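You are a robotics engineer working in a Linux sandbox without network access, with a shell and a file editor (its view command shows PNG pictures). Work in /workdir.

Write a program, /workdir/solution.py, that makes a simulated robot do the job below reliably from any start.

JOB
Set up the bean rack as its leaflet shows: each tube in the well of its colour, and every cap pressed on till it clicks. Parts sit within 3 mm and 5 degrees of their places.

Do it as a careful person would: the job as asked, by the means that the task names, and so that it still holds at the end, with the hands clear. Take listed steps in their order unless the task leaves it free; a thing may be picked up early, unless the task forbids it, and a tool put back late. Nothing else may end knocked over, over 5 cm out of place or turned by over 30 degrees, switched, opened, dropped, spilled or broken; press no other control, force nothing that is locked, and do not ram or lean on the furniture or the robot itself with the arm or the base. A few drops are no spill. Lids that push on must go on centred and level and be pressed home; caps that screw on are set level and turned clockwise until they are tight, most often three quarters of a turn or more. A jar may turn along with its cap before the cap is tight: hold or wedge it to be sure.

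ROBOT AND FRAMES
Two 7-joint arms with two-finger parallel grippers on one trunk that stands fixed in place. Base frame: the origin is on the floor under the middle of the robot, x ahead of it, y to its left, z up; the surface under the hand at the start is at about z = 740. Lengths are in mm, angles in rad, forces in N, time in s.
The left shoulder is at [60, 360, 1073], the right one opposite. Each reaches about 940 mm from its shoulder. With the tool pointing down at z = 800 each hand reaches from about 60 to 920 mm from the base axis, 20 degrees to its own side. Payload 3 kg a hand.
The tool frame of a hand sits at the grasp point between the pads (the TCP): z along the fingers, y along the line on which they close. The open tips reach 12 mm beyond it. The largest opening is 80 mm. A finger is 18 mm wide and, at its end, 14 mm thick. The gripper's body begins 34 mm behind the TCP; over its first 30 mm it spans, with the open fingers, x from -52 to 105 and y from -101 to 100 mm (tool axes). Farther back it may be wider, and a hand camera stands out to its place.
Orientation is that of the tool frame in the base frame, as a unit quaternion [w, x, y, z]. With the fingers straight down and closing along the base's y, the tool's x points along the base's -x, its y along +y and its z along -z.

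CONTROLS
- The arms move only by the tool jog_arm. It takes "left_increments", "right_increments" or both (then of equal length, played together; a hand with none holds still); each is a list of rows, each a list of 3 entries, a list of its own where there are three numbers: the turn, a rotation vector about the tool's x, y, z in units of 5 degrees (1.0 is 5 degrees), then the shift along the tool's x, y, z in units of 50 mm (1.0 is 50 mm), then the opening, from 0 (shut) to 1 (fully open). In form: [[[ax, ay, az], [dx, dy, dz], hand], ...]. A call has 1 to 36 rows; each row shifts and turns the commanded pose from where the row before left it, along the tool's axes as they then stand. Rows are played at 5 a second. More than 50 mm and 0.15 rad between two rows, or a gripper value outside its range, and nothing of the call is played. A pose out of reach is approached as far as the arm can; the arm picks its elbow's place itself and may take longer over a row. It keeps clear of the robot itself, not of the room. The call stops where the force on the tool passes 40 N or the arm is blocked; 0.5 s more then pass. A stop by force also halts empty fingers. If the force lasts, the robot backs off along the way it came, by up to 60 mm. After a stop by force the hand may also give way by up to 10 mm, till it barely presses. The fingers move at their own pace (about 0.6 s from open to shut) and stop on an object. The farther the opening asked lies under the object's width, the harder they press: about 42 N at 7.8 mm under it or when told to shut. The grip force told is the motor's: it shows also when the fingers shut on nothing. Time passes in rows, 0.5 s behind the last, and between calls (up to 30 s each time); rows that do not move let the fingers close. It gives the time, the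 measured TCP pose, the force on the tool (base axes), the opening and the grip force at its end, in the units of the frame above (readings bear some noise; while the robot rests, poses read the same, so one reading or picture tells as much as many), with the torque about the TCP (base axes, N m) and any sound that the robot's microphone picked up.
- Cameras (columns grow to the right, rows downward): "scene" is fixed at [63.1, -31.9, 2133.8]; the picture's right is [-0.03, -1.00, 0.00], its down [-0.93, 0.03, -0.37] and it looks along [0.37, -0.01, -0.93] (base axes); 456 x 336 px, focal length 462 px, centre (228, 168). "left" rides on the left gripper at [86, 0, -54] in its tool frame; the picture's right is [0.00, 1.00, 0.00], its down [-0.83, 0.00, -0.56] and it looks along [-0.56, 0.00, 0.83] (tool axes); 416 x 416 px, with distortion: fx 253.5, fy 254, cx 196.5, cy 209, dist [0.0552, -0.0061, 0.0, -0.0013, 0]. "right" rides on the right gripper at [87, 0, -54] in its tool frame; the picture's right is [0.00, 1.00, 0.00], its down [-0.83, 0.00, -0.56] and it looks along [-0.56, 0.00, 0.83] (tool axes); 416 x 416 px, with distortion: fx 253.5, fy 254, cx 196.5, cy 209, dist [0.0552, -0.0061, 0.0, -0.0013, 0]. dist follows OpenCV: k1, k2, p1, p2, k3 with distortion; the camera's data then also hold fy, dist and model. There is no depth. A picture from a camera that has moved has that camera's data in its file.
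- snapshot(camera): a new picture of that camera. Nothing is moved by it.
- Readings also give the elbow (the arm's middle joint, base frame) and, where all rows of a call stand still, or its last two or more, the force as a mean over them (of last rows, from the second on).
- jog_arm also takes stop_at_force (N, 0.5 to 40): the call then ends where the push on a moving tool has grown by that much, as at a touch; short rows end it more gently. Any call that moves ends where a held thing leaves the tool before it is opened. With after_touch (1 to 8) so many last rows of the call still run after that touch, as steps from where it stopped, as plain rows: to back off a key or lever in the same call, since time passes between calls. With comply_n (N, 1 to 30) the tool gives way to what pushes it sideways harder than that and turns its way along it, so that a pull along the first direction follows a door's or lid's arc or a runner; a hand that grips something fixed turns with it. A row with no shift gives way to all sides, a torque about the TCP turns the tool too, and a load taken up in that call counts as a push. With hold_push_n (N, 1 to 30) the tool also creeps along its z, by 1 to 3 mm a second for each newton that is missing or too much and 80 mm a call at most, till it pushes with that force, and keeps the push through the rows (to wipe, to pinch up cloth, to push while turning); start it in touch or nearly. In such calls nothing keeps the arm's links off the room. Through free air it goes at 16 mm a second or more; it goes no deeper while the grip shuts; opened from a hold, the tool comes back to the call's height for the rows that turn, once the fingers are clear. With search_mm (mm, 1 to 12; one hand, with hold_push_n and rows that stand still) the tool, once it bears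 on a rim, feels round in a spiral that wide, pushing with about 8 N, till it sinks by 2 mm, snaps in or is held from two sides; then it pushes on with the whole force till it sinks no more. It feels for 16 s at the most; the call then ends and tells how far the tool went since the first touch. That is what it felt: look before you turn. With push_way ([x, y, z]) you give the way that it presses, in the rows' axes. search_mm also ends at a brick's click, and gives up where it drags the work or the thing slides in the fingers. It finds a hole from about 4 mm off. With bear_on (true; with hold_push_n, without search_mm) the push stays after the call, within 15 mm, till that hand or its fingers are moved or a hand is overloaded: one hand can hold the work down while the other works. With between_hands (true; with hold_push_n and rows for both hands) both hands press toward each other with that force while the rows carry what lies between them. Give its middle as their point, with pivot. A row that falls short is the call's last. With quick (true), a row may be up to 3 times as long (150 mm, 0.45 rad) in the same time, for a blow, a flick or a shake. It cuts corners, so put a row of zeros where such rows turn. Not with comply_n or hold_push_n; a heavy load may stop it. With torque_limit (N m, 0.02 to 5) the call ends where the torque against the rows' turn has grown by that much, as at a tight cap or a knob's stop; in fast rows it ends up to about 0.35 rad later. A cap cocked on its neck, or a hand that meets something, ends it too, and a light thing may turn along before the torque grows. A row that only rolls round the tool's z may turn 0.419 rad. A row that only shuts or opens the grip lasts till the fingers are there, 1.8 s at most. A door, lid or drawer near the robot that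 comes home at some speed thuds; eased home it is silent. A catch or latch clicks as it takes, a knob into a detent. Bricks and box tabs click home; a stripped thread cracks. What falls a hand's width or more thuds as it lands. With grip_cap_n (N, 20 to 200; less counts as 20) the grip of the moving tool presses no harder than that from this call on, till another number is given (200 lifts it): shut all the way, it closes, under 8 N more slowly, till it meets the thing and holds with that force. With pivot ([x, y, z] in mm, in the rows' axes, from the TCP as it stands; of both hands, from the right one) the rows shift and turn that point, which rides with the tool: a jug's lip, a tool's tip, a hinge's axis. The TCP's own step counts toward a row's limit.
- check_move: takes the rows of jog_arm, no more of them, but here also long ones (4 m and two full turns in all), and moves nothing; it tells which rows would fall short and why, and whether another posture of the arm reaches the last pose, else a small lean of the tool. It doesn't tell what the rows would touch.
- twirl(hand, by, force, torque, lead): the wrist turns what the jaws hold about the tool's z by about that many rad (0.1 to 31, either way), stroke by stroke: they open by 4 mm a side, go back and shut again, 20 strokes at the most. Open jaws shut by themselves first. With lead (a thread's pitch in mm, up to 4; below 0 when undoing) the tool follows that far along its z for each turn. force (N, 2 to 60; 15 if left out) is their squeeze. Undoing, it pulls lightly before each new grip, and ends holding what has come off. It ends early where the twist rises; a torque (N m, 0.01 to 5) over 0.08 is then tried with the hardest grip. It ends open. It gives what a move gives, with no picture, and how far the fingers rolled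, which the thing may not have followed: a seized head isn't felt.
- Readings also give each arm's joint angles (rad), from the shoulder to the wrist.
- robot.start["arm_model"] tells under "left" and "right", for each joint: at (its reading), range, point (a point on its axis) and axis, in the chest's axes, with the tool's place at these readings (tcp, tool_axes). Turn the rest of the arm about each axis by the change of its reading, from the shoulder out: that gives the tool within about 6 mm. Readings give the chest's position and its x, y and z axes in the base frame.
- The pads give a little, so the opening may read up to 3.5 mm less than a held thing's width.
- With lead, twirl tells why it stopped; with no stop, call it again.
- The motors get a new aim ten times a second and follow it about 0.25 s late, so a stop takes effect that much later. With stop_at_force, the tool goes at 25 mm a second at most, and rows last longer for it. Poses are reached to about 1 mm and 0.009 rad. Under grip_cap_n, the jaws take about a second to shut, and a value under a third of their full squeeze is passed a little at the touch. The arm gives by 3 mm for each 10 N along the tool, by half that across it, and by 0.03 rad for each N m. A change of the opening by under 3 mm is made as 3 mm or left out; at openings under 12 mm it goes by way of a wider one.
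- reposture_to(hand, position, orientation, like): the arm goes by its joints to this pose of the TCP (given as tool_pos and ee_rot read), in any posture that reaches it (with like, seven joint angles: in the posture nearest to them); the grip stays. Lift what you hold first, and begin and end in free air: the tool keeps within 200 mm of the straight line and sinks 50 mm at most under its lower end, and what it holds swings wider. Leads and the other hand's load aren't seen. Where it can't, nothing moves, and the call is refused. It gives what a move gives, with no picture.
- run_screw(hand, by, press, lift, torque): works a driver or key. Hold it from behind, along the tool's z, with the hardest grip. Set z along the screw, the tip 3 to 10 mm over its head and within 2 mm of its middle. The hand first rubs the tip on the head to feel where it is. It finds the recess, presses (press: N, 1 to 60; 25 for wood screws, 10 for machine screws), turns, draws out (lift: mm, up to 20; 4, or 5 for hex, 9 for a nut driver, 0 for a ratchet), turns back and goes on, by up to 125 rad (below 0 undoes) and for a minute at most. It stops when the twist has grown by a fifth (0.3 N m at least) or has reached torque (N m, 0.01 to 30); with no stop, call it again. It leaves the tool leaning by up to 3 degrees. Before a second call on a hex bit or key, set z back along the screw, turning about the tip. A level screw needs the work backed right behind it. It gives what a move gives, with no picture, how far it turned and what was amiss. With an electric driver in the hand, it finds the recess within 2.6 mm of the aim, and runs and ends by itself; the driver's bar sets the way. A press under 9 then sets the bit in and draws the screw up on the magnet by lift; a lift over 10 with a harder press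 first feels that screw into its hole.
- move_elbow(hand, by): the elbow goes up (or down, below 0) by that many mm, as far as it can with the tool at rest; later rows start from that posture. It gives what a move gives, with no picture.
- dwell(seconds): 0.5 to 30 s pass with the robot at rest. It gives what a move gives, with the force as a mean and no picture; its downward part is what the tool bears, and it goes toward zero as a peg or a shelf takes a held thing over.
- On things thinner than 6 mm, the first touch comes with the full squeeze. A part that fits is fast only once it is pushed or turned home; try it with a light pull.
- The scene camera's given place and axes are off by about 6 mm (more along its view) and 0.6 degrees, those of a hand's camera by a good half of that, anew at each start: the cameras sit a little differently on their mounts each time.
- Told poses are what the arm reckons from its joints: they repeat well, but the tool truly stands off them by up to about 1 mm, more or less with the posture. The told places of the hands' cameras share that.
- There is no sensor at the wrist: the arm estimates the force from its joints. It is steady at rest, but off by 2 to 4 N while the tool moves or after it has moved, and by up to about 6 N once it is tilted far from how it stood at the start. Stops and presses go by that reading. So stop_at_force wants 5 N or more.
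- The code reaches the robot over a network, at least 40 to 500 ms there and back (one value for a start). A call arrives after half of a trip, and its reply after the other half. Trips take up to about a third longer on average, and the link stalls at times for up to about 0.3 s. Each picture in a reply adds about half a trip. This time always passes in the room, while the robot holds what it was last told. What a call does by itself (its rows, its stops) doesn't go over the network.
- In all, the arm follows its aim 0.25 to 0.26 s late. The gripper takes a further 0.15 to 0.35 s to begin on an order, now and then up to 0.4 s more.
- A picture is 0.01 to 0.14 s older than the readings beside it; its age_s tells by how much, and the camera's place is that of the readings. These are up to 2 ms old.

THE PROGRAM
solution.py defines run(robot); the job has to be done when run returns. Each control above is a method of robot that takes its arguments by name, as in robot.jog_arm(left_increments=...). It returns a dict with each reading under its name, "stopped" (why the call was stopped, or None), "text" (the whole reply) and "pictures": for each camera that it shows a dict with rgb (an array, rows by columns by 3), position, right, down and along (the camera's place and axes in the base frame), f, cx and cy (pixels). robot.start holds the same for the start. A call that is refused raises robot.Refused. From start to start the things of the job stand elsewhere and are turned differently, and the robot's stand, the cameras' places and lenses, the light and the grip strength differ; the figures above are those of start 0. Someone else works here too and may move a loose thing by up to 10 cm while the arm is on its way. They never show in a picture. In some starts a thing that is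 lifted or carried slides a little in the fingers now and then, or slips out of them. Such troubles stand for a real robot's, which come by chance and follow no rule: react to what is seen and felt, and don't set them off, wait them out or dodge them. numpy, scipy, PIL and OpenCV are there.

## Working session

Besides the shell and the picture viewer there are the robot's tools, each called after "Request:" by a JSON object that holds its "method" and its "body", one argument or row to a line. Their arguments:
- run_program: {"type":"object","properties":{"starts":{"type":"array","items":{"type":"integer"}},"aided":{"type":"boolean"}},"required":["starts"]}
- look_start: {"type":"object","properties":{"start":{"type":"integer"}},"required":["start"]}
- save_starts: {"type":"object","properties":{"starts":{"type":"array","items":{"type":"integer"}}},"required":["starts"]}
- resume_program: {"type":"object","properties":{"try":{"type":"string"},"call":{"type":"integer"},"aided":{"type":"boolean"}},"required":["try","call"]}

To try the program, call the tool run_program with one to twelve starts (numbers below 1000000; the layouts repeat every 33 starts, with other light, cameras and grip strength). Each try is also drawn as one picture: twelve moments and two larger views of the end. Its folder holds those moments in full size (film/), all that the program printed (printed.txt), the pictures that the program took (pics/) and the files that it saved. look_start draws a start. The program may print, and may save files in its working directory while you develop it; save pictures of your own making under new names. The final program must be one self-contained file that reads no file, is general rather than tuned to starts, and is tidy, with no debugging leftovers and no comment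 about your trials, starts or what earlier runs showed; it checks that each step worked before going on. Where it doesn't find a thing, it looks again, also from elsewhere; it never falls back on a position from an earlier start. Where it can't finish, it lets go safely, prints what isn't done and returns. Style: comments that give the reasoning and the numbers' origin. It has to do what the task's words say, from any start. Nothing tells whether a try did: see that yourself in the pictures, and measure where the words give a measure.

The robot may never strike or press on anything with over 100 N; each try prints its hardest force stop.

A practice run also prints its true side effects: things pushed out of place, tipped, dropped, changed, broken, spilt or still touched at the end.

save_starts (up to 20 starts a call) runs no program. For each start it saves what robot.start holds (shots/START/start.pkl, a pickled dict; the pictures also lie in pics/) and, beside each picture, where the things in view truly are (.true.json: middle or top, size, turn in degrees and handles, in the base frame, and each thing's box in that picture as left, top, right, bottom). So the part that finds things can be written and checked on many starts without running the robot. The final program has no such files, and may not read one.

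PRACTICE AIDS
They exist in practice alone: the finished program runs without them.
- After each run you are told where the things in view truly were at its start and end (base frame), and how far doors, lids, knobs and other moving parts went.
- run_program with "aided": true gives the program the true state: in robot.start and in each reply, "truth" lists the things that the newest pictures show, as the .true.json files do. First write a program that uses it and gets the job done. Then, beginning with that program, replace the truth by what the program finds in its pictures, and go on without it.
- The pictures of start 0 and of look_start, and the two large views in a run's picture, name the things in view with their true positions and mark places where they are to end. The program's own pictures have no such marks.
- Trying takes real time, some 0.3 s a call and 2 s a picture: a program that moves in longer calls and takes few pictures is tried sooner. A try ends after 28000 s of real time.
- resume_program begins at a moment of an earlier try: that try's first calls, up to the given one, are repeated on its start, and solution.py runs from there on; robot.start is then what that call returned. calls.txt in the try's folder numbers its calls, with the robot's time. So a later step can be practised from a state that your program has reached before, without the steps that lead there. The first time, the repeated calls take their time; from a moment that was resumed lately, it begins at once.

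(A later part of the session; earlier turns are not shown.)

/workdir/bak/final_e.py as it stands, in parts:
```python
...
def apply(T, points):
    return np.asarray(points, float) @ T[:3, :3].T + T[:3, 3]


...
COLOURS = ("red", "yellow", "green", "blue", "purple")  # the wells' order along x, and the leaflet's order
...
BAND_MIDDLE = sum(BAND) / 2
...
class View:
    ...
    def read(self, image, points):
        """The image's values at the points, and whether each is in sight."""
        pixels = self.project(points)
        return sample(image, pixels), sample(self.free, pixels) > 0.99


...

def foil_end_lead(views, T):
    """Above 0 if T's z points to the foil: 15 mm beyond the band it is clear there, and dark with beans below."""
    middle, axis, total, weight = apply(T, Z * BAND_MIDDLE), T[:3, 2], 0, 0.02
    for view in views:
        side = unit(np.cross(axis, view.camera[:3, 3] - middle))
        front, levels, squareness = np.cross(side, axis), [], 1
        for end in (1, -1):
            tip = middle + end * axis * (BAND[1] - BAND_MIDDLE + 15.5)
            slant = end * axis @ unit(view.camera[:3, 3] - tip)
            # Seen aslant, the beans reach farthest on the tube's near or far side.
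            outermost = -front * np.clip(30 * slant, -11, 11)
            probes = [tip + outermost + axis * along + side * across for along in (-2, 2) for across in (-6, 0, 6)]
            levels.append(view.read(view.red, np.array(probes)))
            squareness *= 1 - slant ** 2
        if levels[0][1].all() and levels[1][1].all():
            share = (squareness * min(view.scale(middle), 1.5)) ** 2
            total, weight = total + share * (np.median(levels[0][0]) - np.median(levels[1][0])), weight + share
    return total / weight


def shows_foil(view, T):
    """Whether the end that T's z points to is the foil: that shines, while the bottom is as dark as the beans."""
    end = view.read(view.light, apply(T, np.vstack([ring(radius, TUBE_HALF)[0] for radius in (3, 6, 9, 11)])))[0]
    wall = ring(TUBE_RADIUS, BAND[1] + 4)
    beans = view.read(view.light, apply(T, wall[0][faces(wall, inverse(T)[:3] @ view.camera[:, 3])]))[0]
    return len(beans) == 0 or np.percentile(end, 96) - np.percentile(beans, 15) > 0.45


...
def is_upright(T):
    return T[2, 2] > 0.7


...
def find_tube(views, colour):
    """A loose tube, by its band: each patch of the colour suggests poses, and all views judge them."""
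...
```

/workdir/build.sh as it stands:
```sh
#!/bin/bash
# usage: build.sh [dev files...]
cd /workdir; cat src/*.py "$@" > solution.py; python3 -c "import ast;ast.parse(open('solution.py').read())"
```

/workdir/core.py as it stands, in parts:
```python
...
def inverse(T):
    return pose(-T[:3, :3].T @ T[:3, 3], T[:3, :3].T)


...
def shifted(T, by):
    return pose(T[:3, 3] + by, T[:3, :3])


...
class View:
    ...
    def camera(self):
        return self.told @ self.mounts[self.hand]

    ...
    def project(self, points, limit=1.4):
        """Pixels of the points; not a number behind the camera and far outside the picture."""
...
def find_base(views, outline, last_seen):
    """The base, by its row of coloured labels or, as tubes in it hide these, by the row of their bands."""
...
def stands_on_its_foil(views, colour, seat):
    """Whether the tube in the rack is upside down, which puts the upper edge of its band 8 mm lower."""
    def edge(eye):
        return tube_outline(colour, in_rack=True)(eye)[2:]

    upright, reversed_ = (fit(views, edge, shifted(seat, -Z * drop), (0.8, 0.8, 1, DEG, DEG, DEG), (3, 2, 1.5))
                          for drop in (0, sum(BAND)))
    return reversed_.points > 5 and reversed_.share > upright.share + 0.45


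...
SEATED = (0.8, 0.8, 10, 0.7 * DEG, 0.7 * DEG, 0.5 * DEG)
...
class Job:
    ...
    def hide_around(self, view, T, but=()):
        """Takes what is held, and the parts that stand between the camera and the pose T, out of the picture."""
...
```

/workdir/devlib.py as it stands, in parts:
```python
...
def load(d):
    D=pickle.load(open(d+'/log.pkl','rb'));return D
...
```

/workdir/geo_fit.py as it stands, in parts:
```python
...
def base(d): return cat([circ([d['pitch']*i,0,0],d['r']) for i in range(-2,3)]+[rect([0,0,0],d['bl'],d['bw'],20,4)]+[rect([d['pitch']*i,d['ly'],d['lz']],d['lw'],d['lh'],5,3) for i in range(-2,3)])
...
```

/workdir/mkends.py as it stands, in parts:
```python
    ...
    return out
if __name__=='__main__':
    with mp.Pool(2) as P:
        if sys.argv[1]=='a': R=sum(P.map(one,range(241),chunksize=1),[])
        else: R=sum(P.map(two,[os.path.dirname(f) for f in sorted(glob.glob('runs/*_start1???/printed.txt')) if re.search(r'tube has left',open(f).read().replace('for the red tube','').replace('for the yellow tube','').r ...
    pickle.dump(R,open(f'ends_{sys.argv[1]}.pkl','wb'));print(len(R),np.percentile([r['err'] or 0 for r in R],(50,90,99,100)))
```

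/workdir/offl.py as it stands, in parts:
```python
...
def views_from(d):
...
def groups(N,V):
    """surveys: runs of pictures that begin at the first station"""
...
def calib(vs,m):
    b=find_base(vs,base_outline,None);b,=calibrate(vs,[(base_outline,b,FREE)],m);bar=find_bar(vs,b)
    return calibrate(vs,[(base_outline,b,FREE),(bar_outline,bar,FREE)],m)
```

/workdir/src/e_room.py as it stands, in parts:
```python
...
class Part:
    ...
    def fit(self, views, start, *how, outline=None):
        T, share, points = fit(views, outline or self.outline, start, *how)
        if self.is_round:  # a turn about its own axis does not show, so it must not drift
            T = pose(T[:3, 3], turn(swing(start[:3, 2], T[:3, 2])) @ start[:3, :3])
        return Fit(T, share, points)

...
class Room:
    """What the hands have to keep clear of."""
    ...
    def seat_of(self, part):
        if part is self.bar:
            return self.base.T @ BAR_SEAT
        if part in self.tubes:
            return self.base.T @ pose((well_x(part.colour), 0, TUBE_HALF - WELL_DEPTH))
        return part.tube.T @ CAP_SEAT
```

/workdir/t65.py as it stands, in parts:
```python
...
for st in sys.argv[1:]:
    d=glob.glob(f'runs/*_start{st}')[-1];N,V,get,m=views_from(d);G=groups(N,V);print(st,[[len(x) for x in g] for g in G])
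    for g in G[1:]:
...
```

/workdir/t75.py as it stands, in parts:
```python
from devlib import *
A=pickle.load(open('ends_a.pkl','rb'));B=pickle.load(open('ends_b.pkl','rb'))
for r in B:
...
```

View /workdir/m1.png

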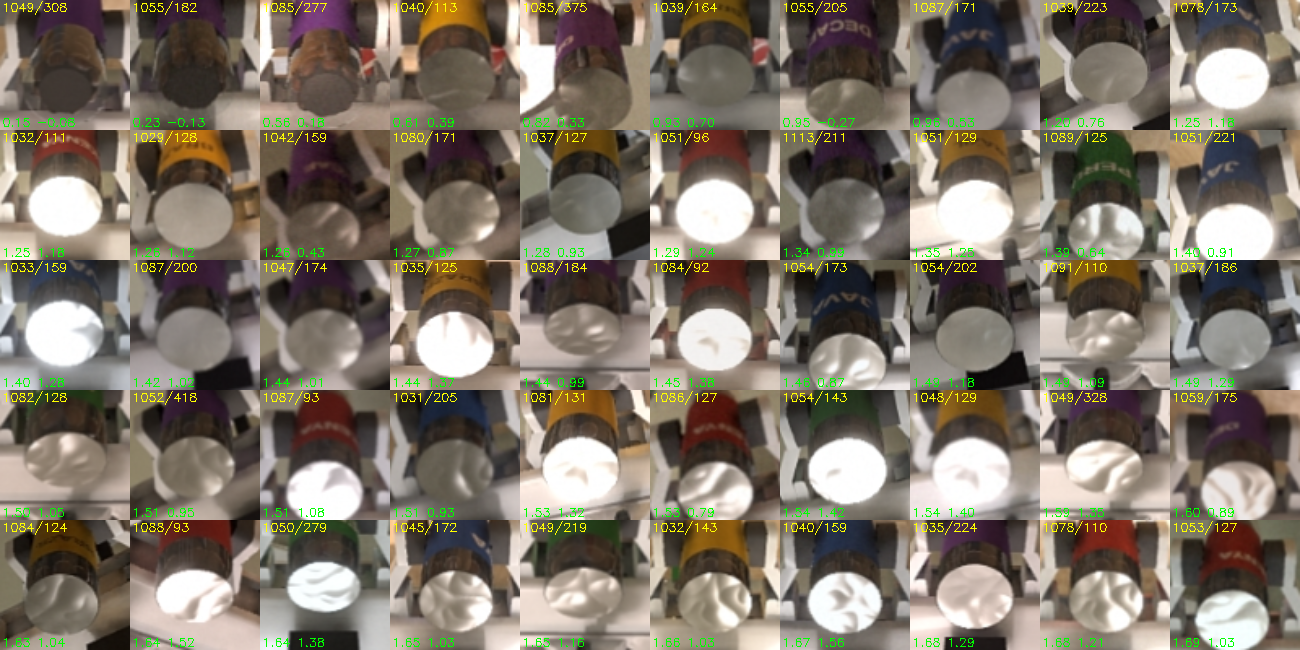

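```bash
cd /workdir; export OMP_NUM_THREADS=1; cat > t79.py <<'EOF'
from mkends import *
src=open('bak/final_e.py').read();a=src.index('def foil_end_lead');exec(src[a:src.index('def shows_foil')].replace('def foil_end_lead','def old_lead'))
A=[(r['c'],r['T']) for r in pickle.load(open('ends_a.pkl','rb'))]
def go(d):
    N,V,get,m=offl.views_from(d);G=offl.groups(N,V);out=[];vs=[get(n) for n in G[0][0]];offl.calib(vs,m)
    for c in COLOURS:
        T=find_tube(vs,c)
        if T is None: out.append((d,c,'none',0,0));continue
        if is_upright(T): continue
        ref=[U for k,U in A if k==c and np.linalg.norm(apply(U,Z*BAND_MIDDLE)-apply(T,Z*BAND_MIDDLE))<8 and abs(U[:3,2]@T[:3,2])>.97]
        if not ref: out.append((d,c,'noref',foil_end_lead(vs,T),old_lead(vs,T)));continue
        s=np.sign(ref[0][:3,2]@T[:3,2]);out.append((d,c,'ok',s*foil_end_lead(vs,T),s*old_lead(vs,T)))
    return out
if __name__=='__main__':
    with mp.Pool(2) as P: R=sum(P.map(go,sorted(glob.glob('runs/*_start1???')+glob.glob('runs/*_start99?')),chunksize=1),[])
    ok=[r for r in R if r[2]=='ok'];print(len(ok),[r for r in R if r[2]!='ok'])
    for j,nm in((3,'new'),(4,'old')): print(nm,np.percentile([r[j] for r in ok],(0,1,5,50)).round(2).tolist(),[(r[0][5:],r[1],round(float(r[j]),2)) for r in sorted(ok,key=lambda r:r[j])[:4]])
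EOF
python3 t79.py > t79.txt 2>&1; cat t79.txt
```

```text
130 []
new [0.05, 0.09, 0.19, 0.6] [('035_start1081', 'yellow', 0.05), ('027_start993', 'purple', 0.08), ('034_start1035', 'yellow', 0.09), ('028_start1002', 'yellow', 0.12)]
old [-0.04, -0.02, 0.06, 0.29] [('025_start1019', 'red', -0.04), ('033_start1055', 'purple', -0.03), ('023_start1018', 'blue', -0.02), ('033_start1055', 'red', 0.03)]
```

```bash
cd /workdir; export OMP_NUM_THREADS=1; cat runs/034_start1035/printed.txt runs/035_start1081/printed.txt; grep -n "    def fit" -A14 src/e_room.py; grep -n "def seat_of" -A12 src/e_room.py; cat > t80.py <<'EOF'
from offl import *
ims=[]
for st,c in(('1113','blue'),('1081',sys.argv[1]),('1035',sys.argv[2])):
    d=glob.glob(f'runs/*_start{st}')[-1];N,V,get,m=views_from(d);G=groups(N,V);calib([get(n) for n in G[0][0]],m)
    r=Room();r.base.T=find_base([get(n) for n in G[1][0]],rack_outline,None);r.bar.seated=True;r.bar.T=r.seat_of(r.bar)
    for t in r.tubes[:COLOURS.index(c)+1]: t.T=r.seat_of(t);t.seated=True
    part=r.tubes[COLOURS.index(c)];n=N[N.index(G[1][0][0])-1];v=get(n,42);job=Job.__new__(Job);job.room=r
    job.hide_around(v,part.T,but=[part,r.bar]);seat=r.seat_of(part)
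    print(st,n,'reversed',stands_on_its_foil([v],c,seat),[(round(x.share,2),x.points,round(x.T[2,3]-seat[2,3],1)) for x in[part.fit([v],shifted(seat,Z*z),SEATED,outline=part.seated_outline) for z in(-4,0,5,10)]])
    p=v.project(apply(seat,Z*30)[None])[0];im=cv2.resize((v.rgb*(.6+.4*v.free[...,None]))[...,::-1].astype(np.uint8),None,fx=4,fy=4,interpolation=cv2.INTER_CUBIC)
    for piece in part.seated_outline(inverse(seat)[:3]@v.camera[:,3]):
        for q in v.project(apply(seat,piece[0])): cv2.circle(im,tuple((q*4+1.5).astype(int).tolist()),1,(0,255,0),-1)
    ims.append(cv2.getRectSubPix(im,(420,420),tuple((p*4).tolist())))
cv2.imwrite('m1.png',np.hstack(ims))
EOF
python3 t80.py $(grep -h "sit right" runs/035_start1081/printed.txt runs/034_start1035/printed.txt | awk '{print $3}')
```

```text
Trouble: the blue tube does not seem to sit right
Trouble: the fingers missed the cap for the red tube
The rack is set up, and all five caps have clicked.
Trouble: the green tube does not seem to sit right
The rack is set up, and all five caps have clicked.
103:    def fit(self, views, start, *how, outline=None):
104-        T, share, points = fit(views, outline or self.outline, start, *how)
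105-        if self.is_round:  # a turn about its own axis does not show, so it must not drift
106-            T = pose(T[:3, 3], turn(swing(start[:3, 2], T[:3, 2])) @ start[:3, :3])
107-        return Fit(T, share, points)
108-
109-    def held_outline(self, eye):
110-        """Its outline in the fingers."""
111-        return self.outline(eye)
112-
113-    def span(self, grip):
114-        """How wide it is between the fingers."""
115-        return self.width
116-
117-    def pinched_axes(self, grip):
313:    def seat_of(self, part):
314-        if part is self.bar:
315-            return self.base.T @ BAR_SEAT
316-        if part in self.tubes:
317-            return self.base.T @ pose((well_x(part.colour), 0, TUBE_HALF - WELL_DEPTH))
318-        return part.tube.T @ CAP_SEAT
1113 162 reversed False [(np.float64(0.43), 63, np.float64(4.6)), (np.float64(0.43), 63, np.float64(4.6)), (np.float64(0.25), 64, np.float64(9.3)), (np.float64(0.16), 64, np.float64(12.7))]
1081 165 reversed False [(np.float64(0.41), 63, np.float64(5.4)), (np.float64(0.43), 63, np.float64(5.7)), (np.float64(0.44), 63, np.float64(5.9)), (np.float64(0.4), 63, np.float64(6.6))]
1035 174 reversed False [(np.float64(0.34), 64, np.float64(3.2)), (np.float64(0.34), 64, np.float64(3.4)), (np.float64(0.16), 64, np.float64(8.5)), (np.float64(0.16), 64, np.float64(8.9))]
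```

View /workdir/m1.png

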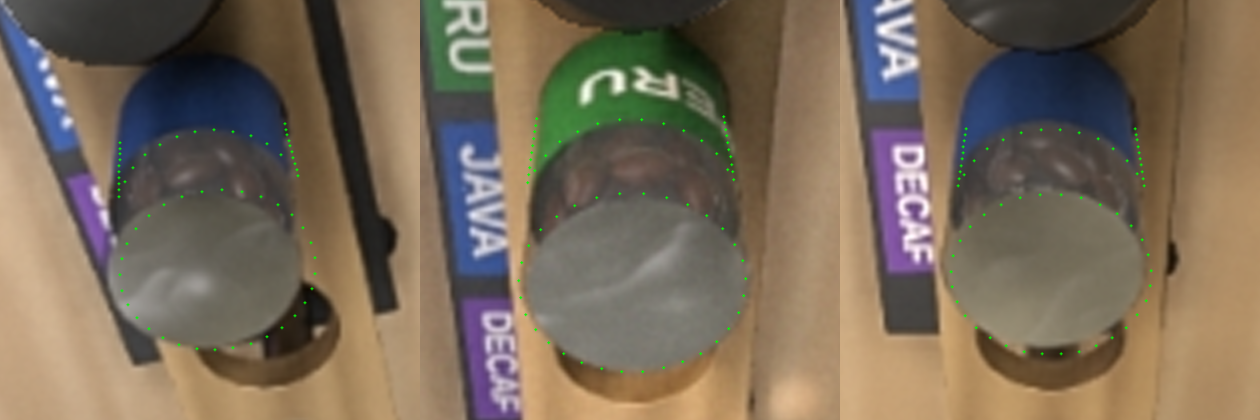

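```bash
cd /workdir; export OMP_NUM_THREADS=1; timeout 560 python3 stock.py 1,1; awk 'length>120{print FILENAME": "FNR}' src/*.py; ./build.sh; cp solution.py bak/final_f.py; rm -rf bak/src_final_f; cp -r src bak/src_final_f; diff bak/final_e.py solution.py | grep -c '^[<>]'
```

```text
33 layouts
197 022_start116 (1.0, 1.0) ['blue tube 8 -1.0']
221 026_start141 (1.0, 1.0) ['mount 2.0']
40
```

```bash
cd /workdir; cat src/a_parts.py src/b_arms.py; grep -n "#" solution.py | grep -iE "trial|start [0-9]|earlier run|run [0-9]|debug|todo|tried" 
```

```text
# ---------------------------------------------------------------- the things of the job
# The table's height is given; all other sizes and the colours were measured in calibrated hand-camera pictures.

TABLE = 740.0
BOARD = TABLE + 16
BOARD_HALF = (290.0, 130.0)  # the board's origin is in the middle of its upper face; its y points away from the robot
LEAFLET_HALF_WIDTH, LEAFLET_LENGTH, LEAFLET_LEAN = 210.0, 297.0, 27 * DEG  # origin in the middle of its foot
COLOURS = ("red", "yellow", "green", "blue", "purple")  # the wells' order along x, and the leaflet's order
PITCH = 50.0

# Base: origin on the wooden block, over the middle well; the labels lie towards -y.
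BASE_HEIGHT = 19.0
WELL_RADIUS, WELL_DEPTH = 15.9, 7.0
BLOCK_HALF = (121.0, 23.0)
PLATE, PLATE_HALF = pose((0, -8, -WELL_DEPTH)), (143.0, 38.0)  # the upper face of the plate under the block
LABEL_Y, LABEL_HALF = -34.0, (21.0, 8.5)
POST_X, SHOULDER, PIN_TOP = 132.0, 32.0, 46.0

# Bar: origin in the middle of its upper face. It starts on two rests of 9 mm that are part of the board.
BAR_HALF, BAR_THICK = (143.0, 23.0), 10.0
HOLE_RADIUS, PIN_HOLE_RADIUS = 15.7, 4.6
WEB = 22.5  # between fingers in two holes: 18.6 mm of wood, and the pads' edges meet the curved walls sooner
BAR_ON_RESTS = BOARD + 9 + BAR_THICK
BAR_SEAT = pose(Z * (SHOULDER + BAR_THICK))

# Tube: origin in its middle, z towards the foil. The beans end 9 mm above the band and 22 mm below it.
TUBE_RADIUS, TUBE_HALF, FOIL_RADIUS = 15.0, 47.5, 14.4
BAND = (-22.5, 30.5)
BAND_MIDDLE = sum(BAND) / 2
REVERSED = pose(R=turn(np.pi * X))
TUBE_REVERSED = pose(2 * BAND_MIDDLE * Z) @ REVERSED  # the same band with the foil at its other end

# Cap: origin in its middle, z towards the closed end.
CAP_RADIUS, CAP_BORE, CAP_HALF = 18.0, 15.6, 9.0
CAP_SEAT = pose(Z * (TUBE_HALF + 4 - CAP_HALF))  # once it has clicked, its top lies 4 mm over the foil
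LEANING_TILT = 35 * DEG  # within 5 degrees, when it leans from the table on the board's edge
LEANING_HEIGHT = TABLE + CAP_RADIUS * np.sin(LEANING_TILT) + CAP_HALF * np.cos(LEANING_TILT)

# Bands and labels as (hue in degrees, its tolerance, least saturation). Wood has hue 30 and stays under 0.6.
PAINT = {"red": (2, 14, 0.48), "yellow": (46, 13, 0.68), "green": (118, 38, 0.3),
         "blue": (222, 20, 0.34), "purple": (290, 36, 0.3)}


def well_x(colour):
    return PITCH * (COLOURS.index(colour) - 2)


def hand_boxes(gap):
    """The hand in its tool frame, as (low corner, high corner): tips and shanks of the fingers, then the rest.

    The outer sizes are the robot's given ones; how they divide into boxes was measured with the other hand's camera.
    """
    fingers = [((-9, 0, -7), (9, 15, 12)), ((-10, 6, -17), (10, 22, -7)), ((-11, 10, -36), (11, 28, -17))]
    boxes = [np.sort((np.array(box) + Y * gap / 2) * (1, side, 1), axis=0) for box in fingers for side in (-1, 1)]
    return boxes + [np.array(box, float) for box in (
        ((-28, -102, -105), (28, 102, -34)),    # body
        ((-53, -16, -72), (-28, 16, -35)),      # box on its back
        ((28, -7, -100), (76, 7, -68)),         # camera stalk
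        ((72, -16, -90), (106, 16, -42)),       # camera
        ((-60, -60, -170), (60, 60, -105)))]    # flange


# ---------------------------------------------------------------- arms

class Chain:
    """The joints of one arm, to foresee whether it can follow a path."""

    def __init__(self, model, chest):
        self.at, self.range = np.array(model["at"]), np.array(model["range"])
        self.point = apply(chest, model["point"])
        self.axis = unit(np.array(model["axis"]) @ chest[:3, :3].T)
        self.tool = chest @ pose(model["tcp"], np.array(model["tool_axes"]).T)

    def forward(self, q):
        """The tool's pose, and each joint's point and axis."""
        R, p, points, directions = np.eye(3), np.zeros(3), [], []
        for point, axis, angle in zip(self.point, self.axis, q - self.at):
            points.append(R @ point + p)
            directions.append(R @ axis)
            R = R @ turn(axis * angle)
            p = points[-1] - R @ point
        return pose(p, R) @ self.tool, np.array(points), np.array(directions)

    def follow(self, q, path):
        """Joint angles along the path by least joint motion, or None where a joint or the reach runs out."""
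        track = []
        for goal in path:
            for _ in range(8):
                T, points, directions = self.forward(q)
                error = np.r_[(goal[:3, 3] - T[:3, 3]) / 300,  # 300 mm, about a link's length, weigh as 1 rad
                              cv2.Rodrigues(goal[:3, :3] @ T[:3, :3].T)[0].ravel()]
                if np.linalg.norm(error) < 0.004:
                    break
                J = np.vstack([np.cross(directions, T[:3, 3] - points).T / 300, directions.T])
                q = q + J.T @ np.linalg.solve(J @ J.T + 2e-3 * np.eye(6), error)
                q = np.clip(q, self.range[:, 0] + 0.1, self.range[:, 1] - 0.1)
                q[3] = max(q[3], 0.65)  # a straighter elbow is singular and feels forces badly
            else:
                return None
            track.append(q)
        return track


class Arms:
    """Moves the arms and keeps their newest readings."""

    def __init__(self, robot):
        self.robot, self.readings = robot, dict(robot.start)
        chest = pose(robot.start["chest position"], np.array(robot.start["chest axes"]).T)
        self.chain = {h: Chain(robot.start["arm_model"][h], chest) for h in HANDS}
        self.aim = {h: self.pose(h) for h in HANDS}
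        self.opening = {h: min(self.gap(h), 80.0) for h in HANDS}
        self.clicked = False

    def pose(self, hand):
        w, x, y, z = self.readings[hand + "_ee_rot"]
        return pose(self.readings[hand + "_tool_pos"], Rotation.from_quat([x, y, z, w]).as_matrix())

    def joints(self, hand):
        return np.array(self.readings[hand + "_joint angles"])

    def gap(self, hand):
        return self.readings[hand + "_finger_gap"]

    def force(self, hand):
        return np.array(self.readings[hand + "_force"])

    def rows(self, hand, path):
        rows, last = [], self.aim[hand]
        for T in path:
            step = inverse(last) @ T
            rows.append([(rotvec(step[:3, :3]) / (5 * DEG)).tolist(), (step[:3, 3] / 50).tolist(),
                         self.opening[hand] / 80])
            last = T
        return rows

    def note(self, reply):
        self.readings.update(reply)
        self.clicked |= any(sound in str(reply.get("heard")) for sound in ("snap", "click"))
        return reply

    def play(self, hand, path, **options):
        """Plays the path. Returns why it ended early, or None."""
        for first in range(0, len(path), 36):  # the most rows that a call takes
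            part = path[first:first + 36]
            stop = self.note(self.robot.jog_arm(**{hand + "_increments": self.rows(hand, part)}, **options))["stopped"]
            # Rows add to the commanded pose, which is known unless the arm was stopped or gave way.
            self.aim[hand] = self.pose(hand) if stop or "hold_push_n" in options else part[-1]
            if stop:
                return stop
        return None

    def travel(self, hand, path):
        """Plays a path through free air, and lets the next one make up for what the arm is off at its end."""
        stop, T = self.play(hand, path), self.pose(hand)
        miss = inverse(self.aim[hand]) @ T
        miss = np.r_[miss[:3, 3], rotvec(miss[:3, :3])]
        # Up to 3 mm is friction, which changes with the next move; making up for all of it would overshoot.
        slight = np.linalg.norm(miss[:3]) < 3 and np.linalg.norm(miss[3:]) < 1.5 * DEG
        self.aim[hand] = self.aim[hand] @ nudge(miss / 2) if slight else T
        if stop or distance(path[-1], T) > 15 or angle_between(path[-1], T) > 5 * DEG:
            raise Trouble(f"the {hand} arm did not get there: {stop or 'it fell short'}")

    def line(self, hand, goal, step=40, **options):
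        return self.play(hand, segment(self.aim[hand], goal, step), **options)

    def grip(self, hand, opening, **options):
        self.opening[hand] = opening
        return self.play(hand, [self.aim[hand]], **options)

    def reposture(self, hand, goal, joints):
        """Goes there by the joints: into the posture nearest to these angles or, if there is no way, into any."""
        x, y, z, w = Rotation.from_matrix(goal[:3, :3]).as_quat()
        place = dict(hand=hand, position=goal[:3, 3].tolist(), orientation=[w, x, y, z])
        try:
            self.note(self.robot.reposture_to(**place, like=joints.tolist()))
        except self.robot.Refused:
            self.note(self.robot.reposture_to(**place))
        self.aim[hand] = self.pose(hand)
```

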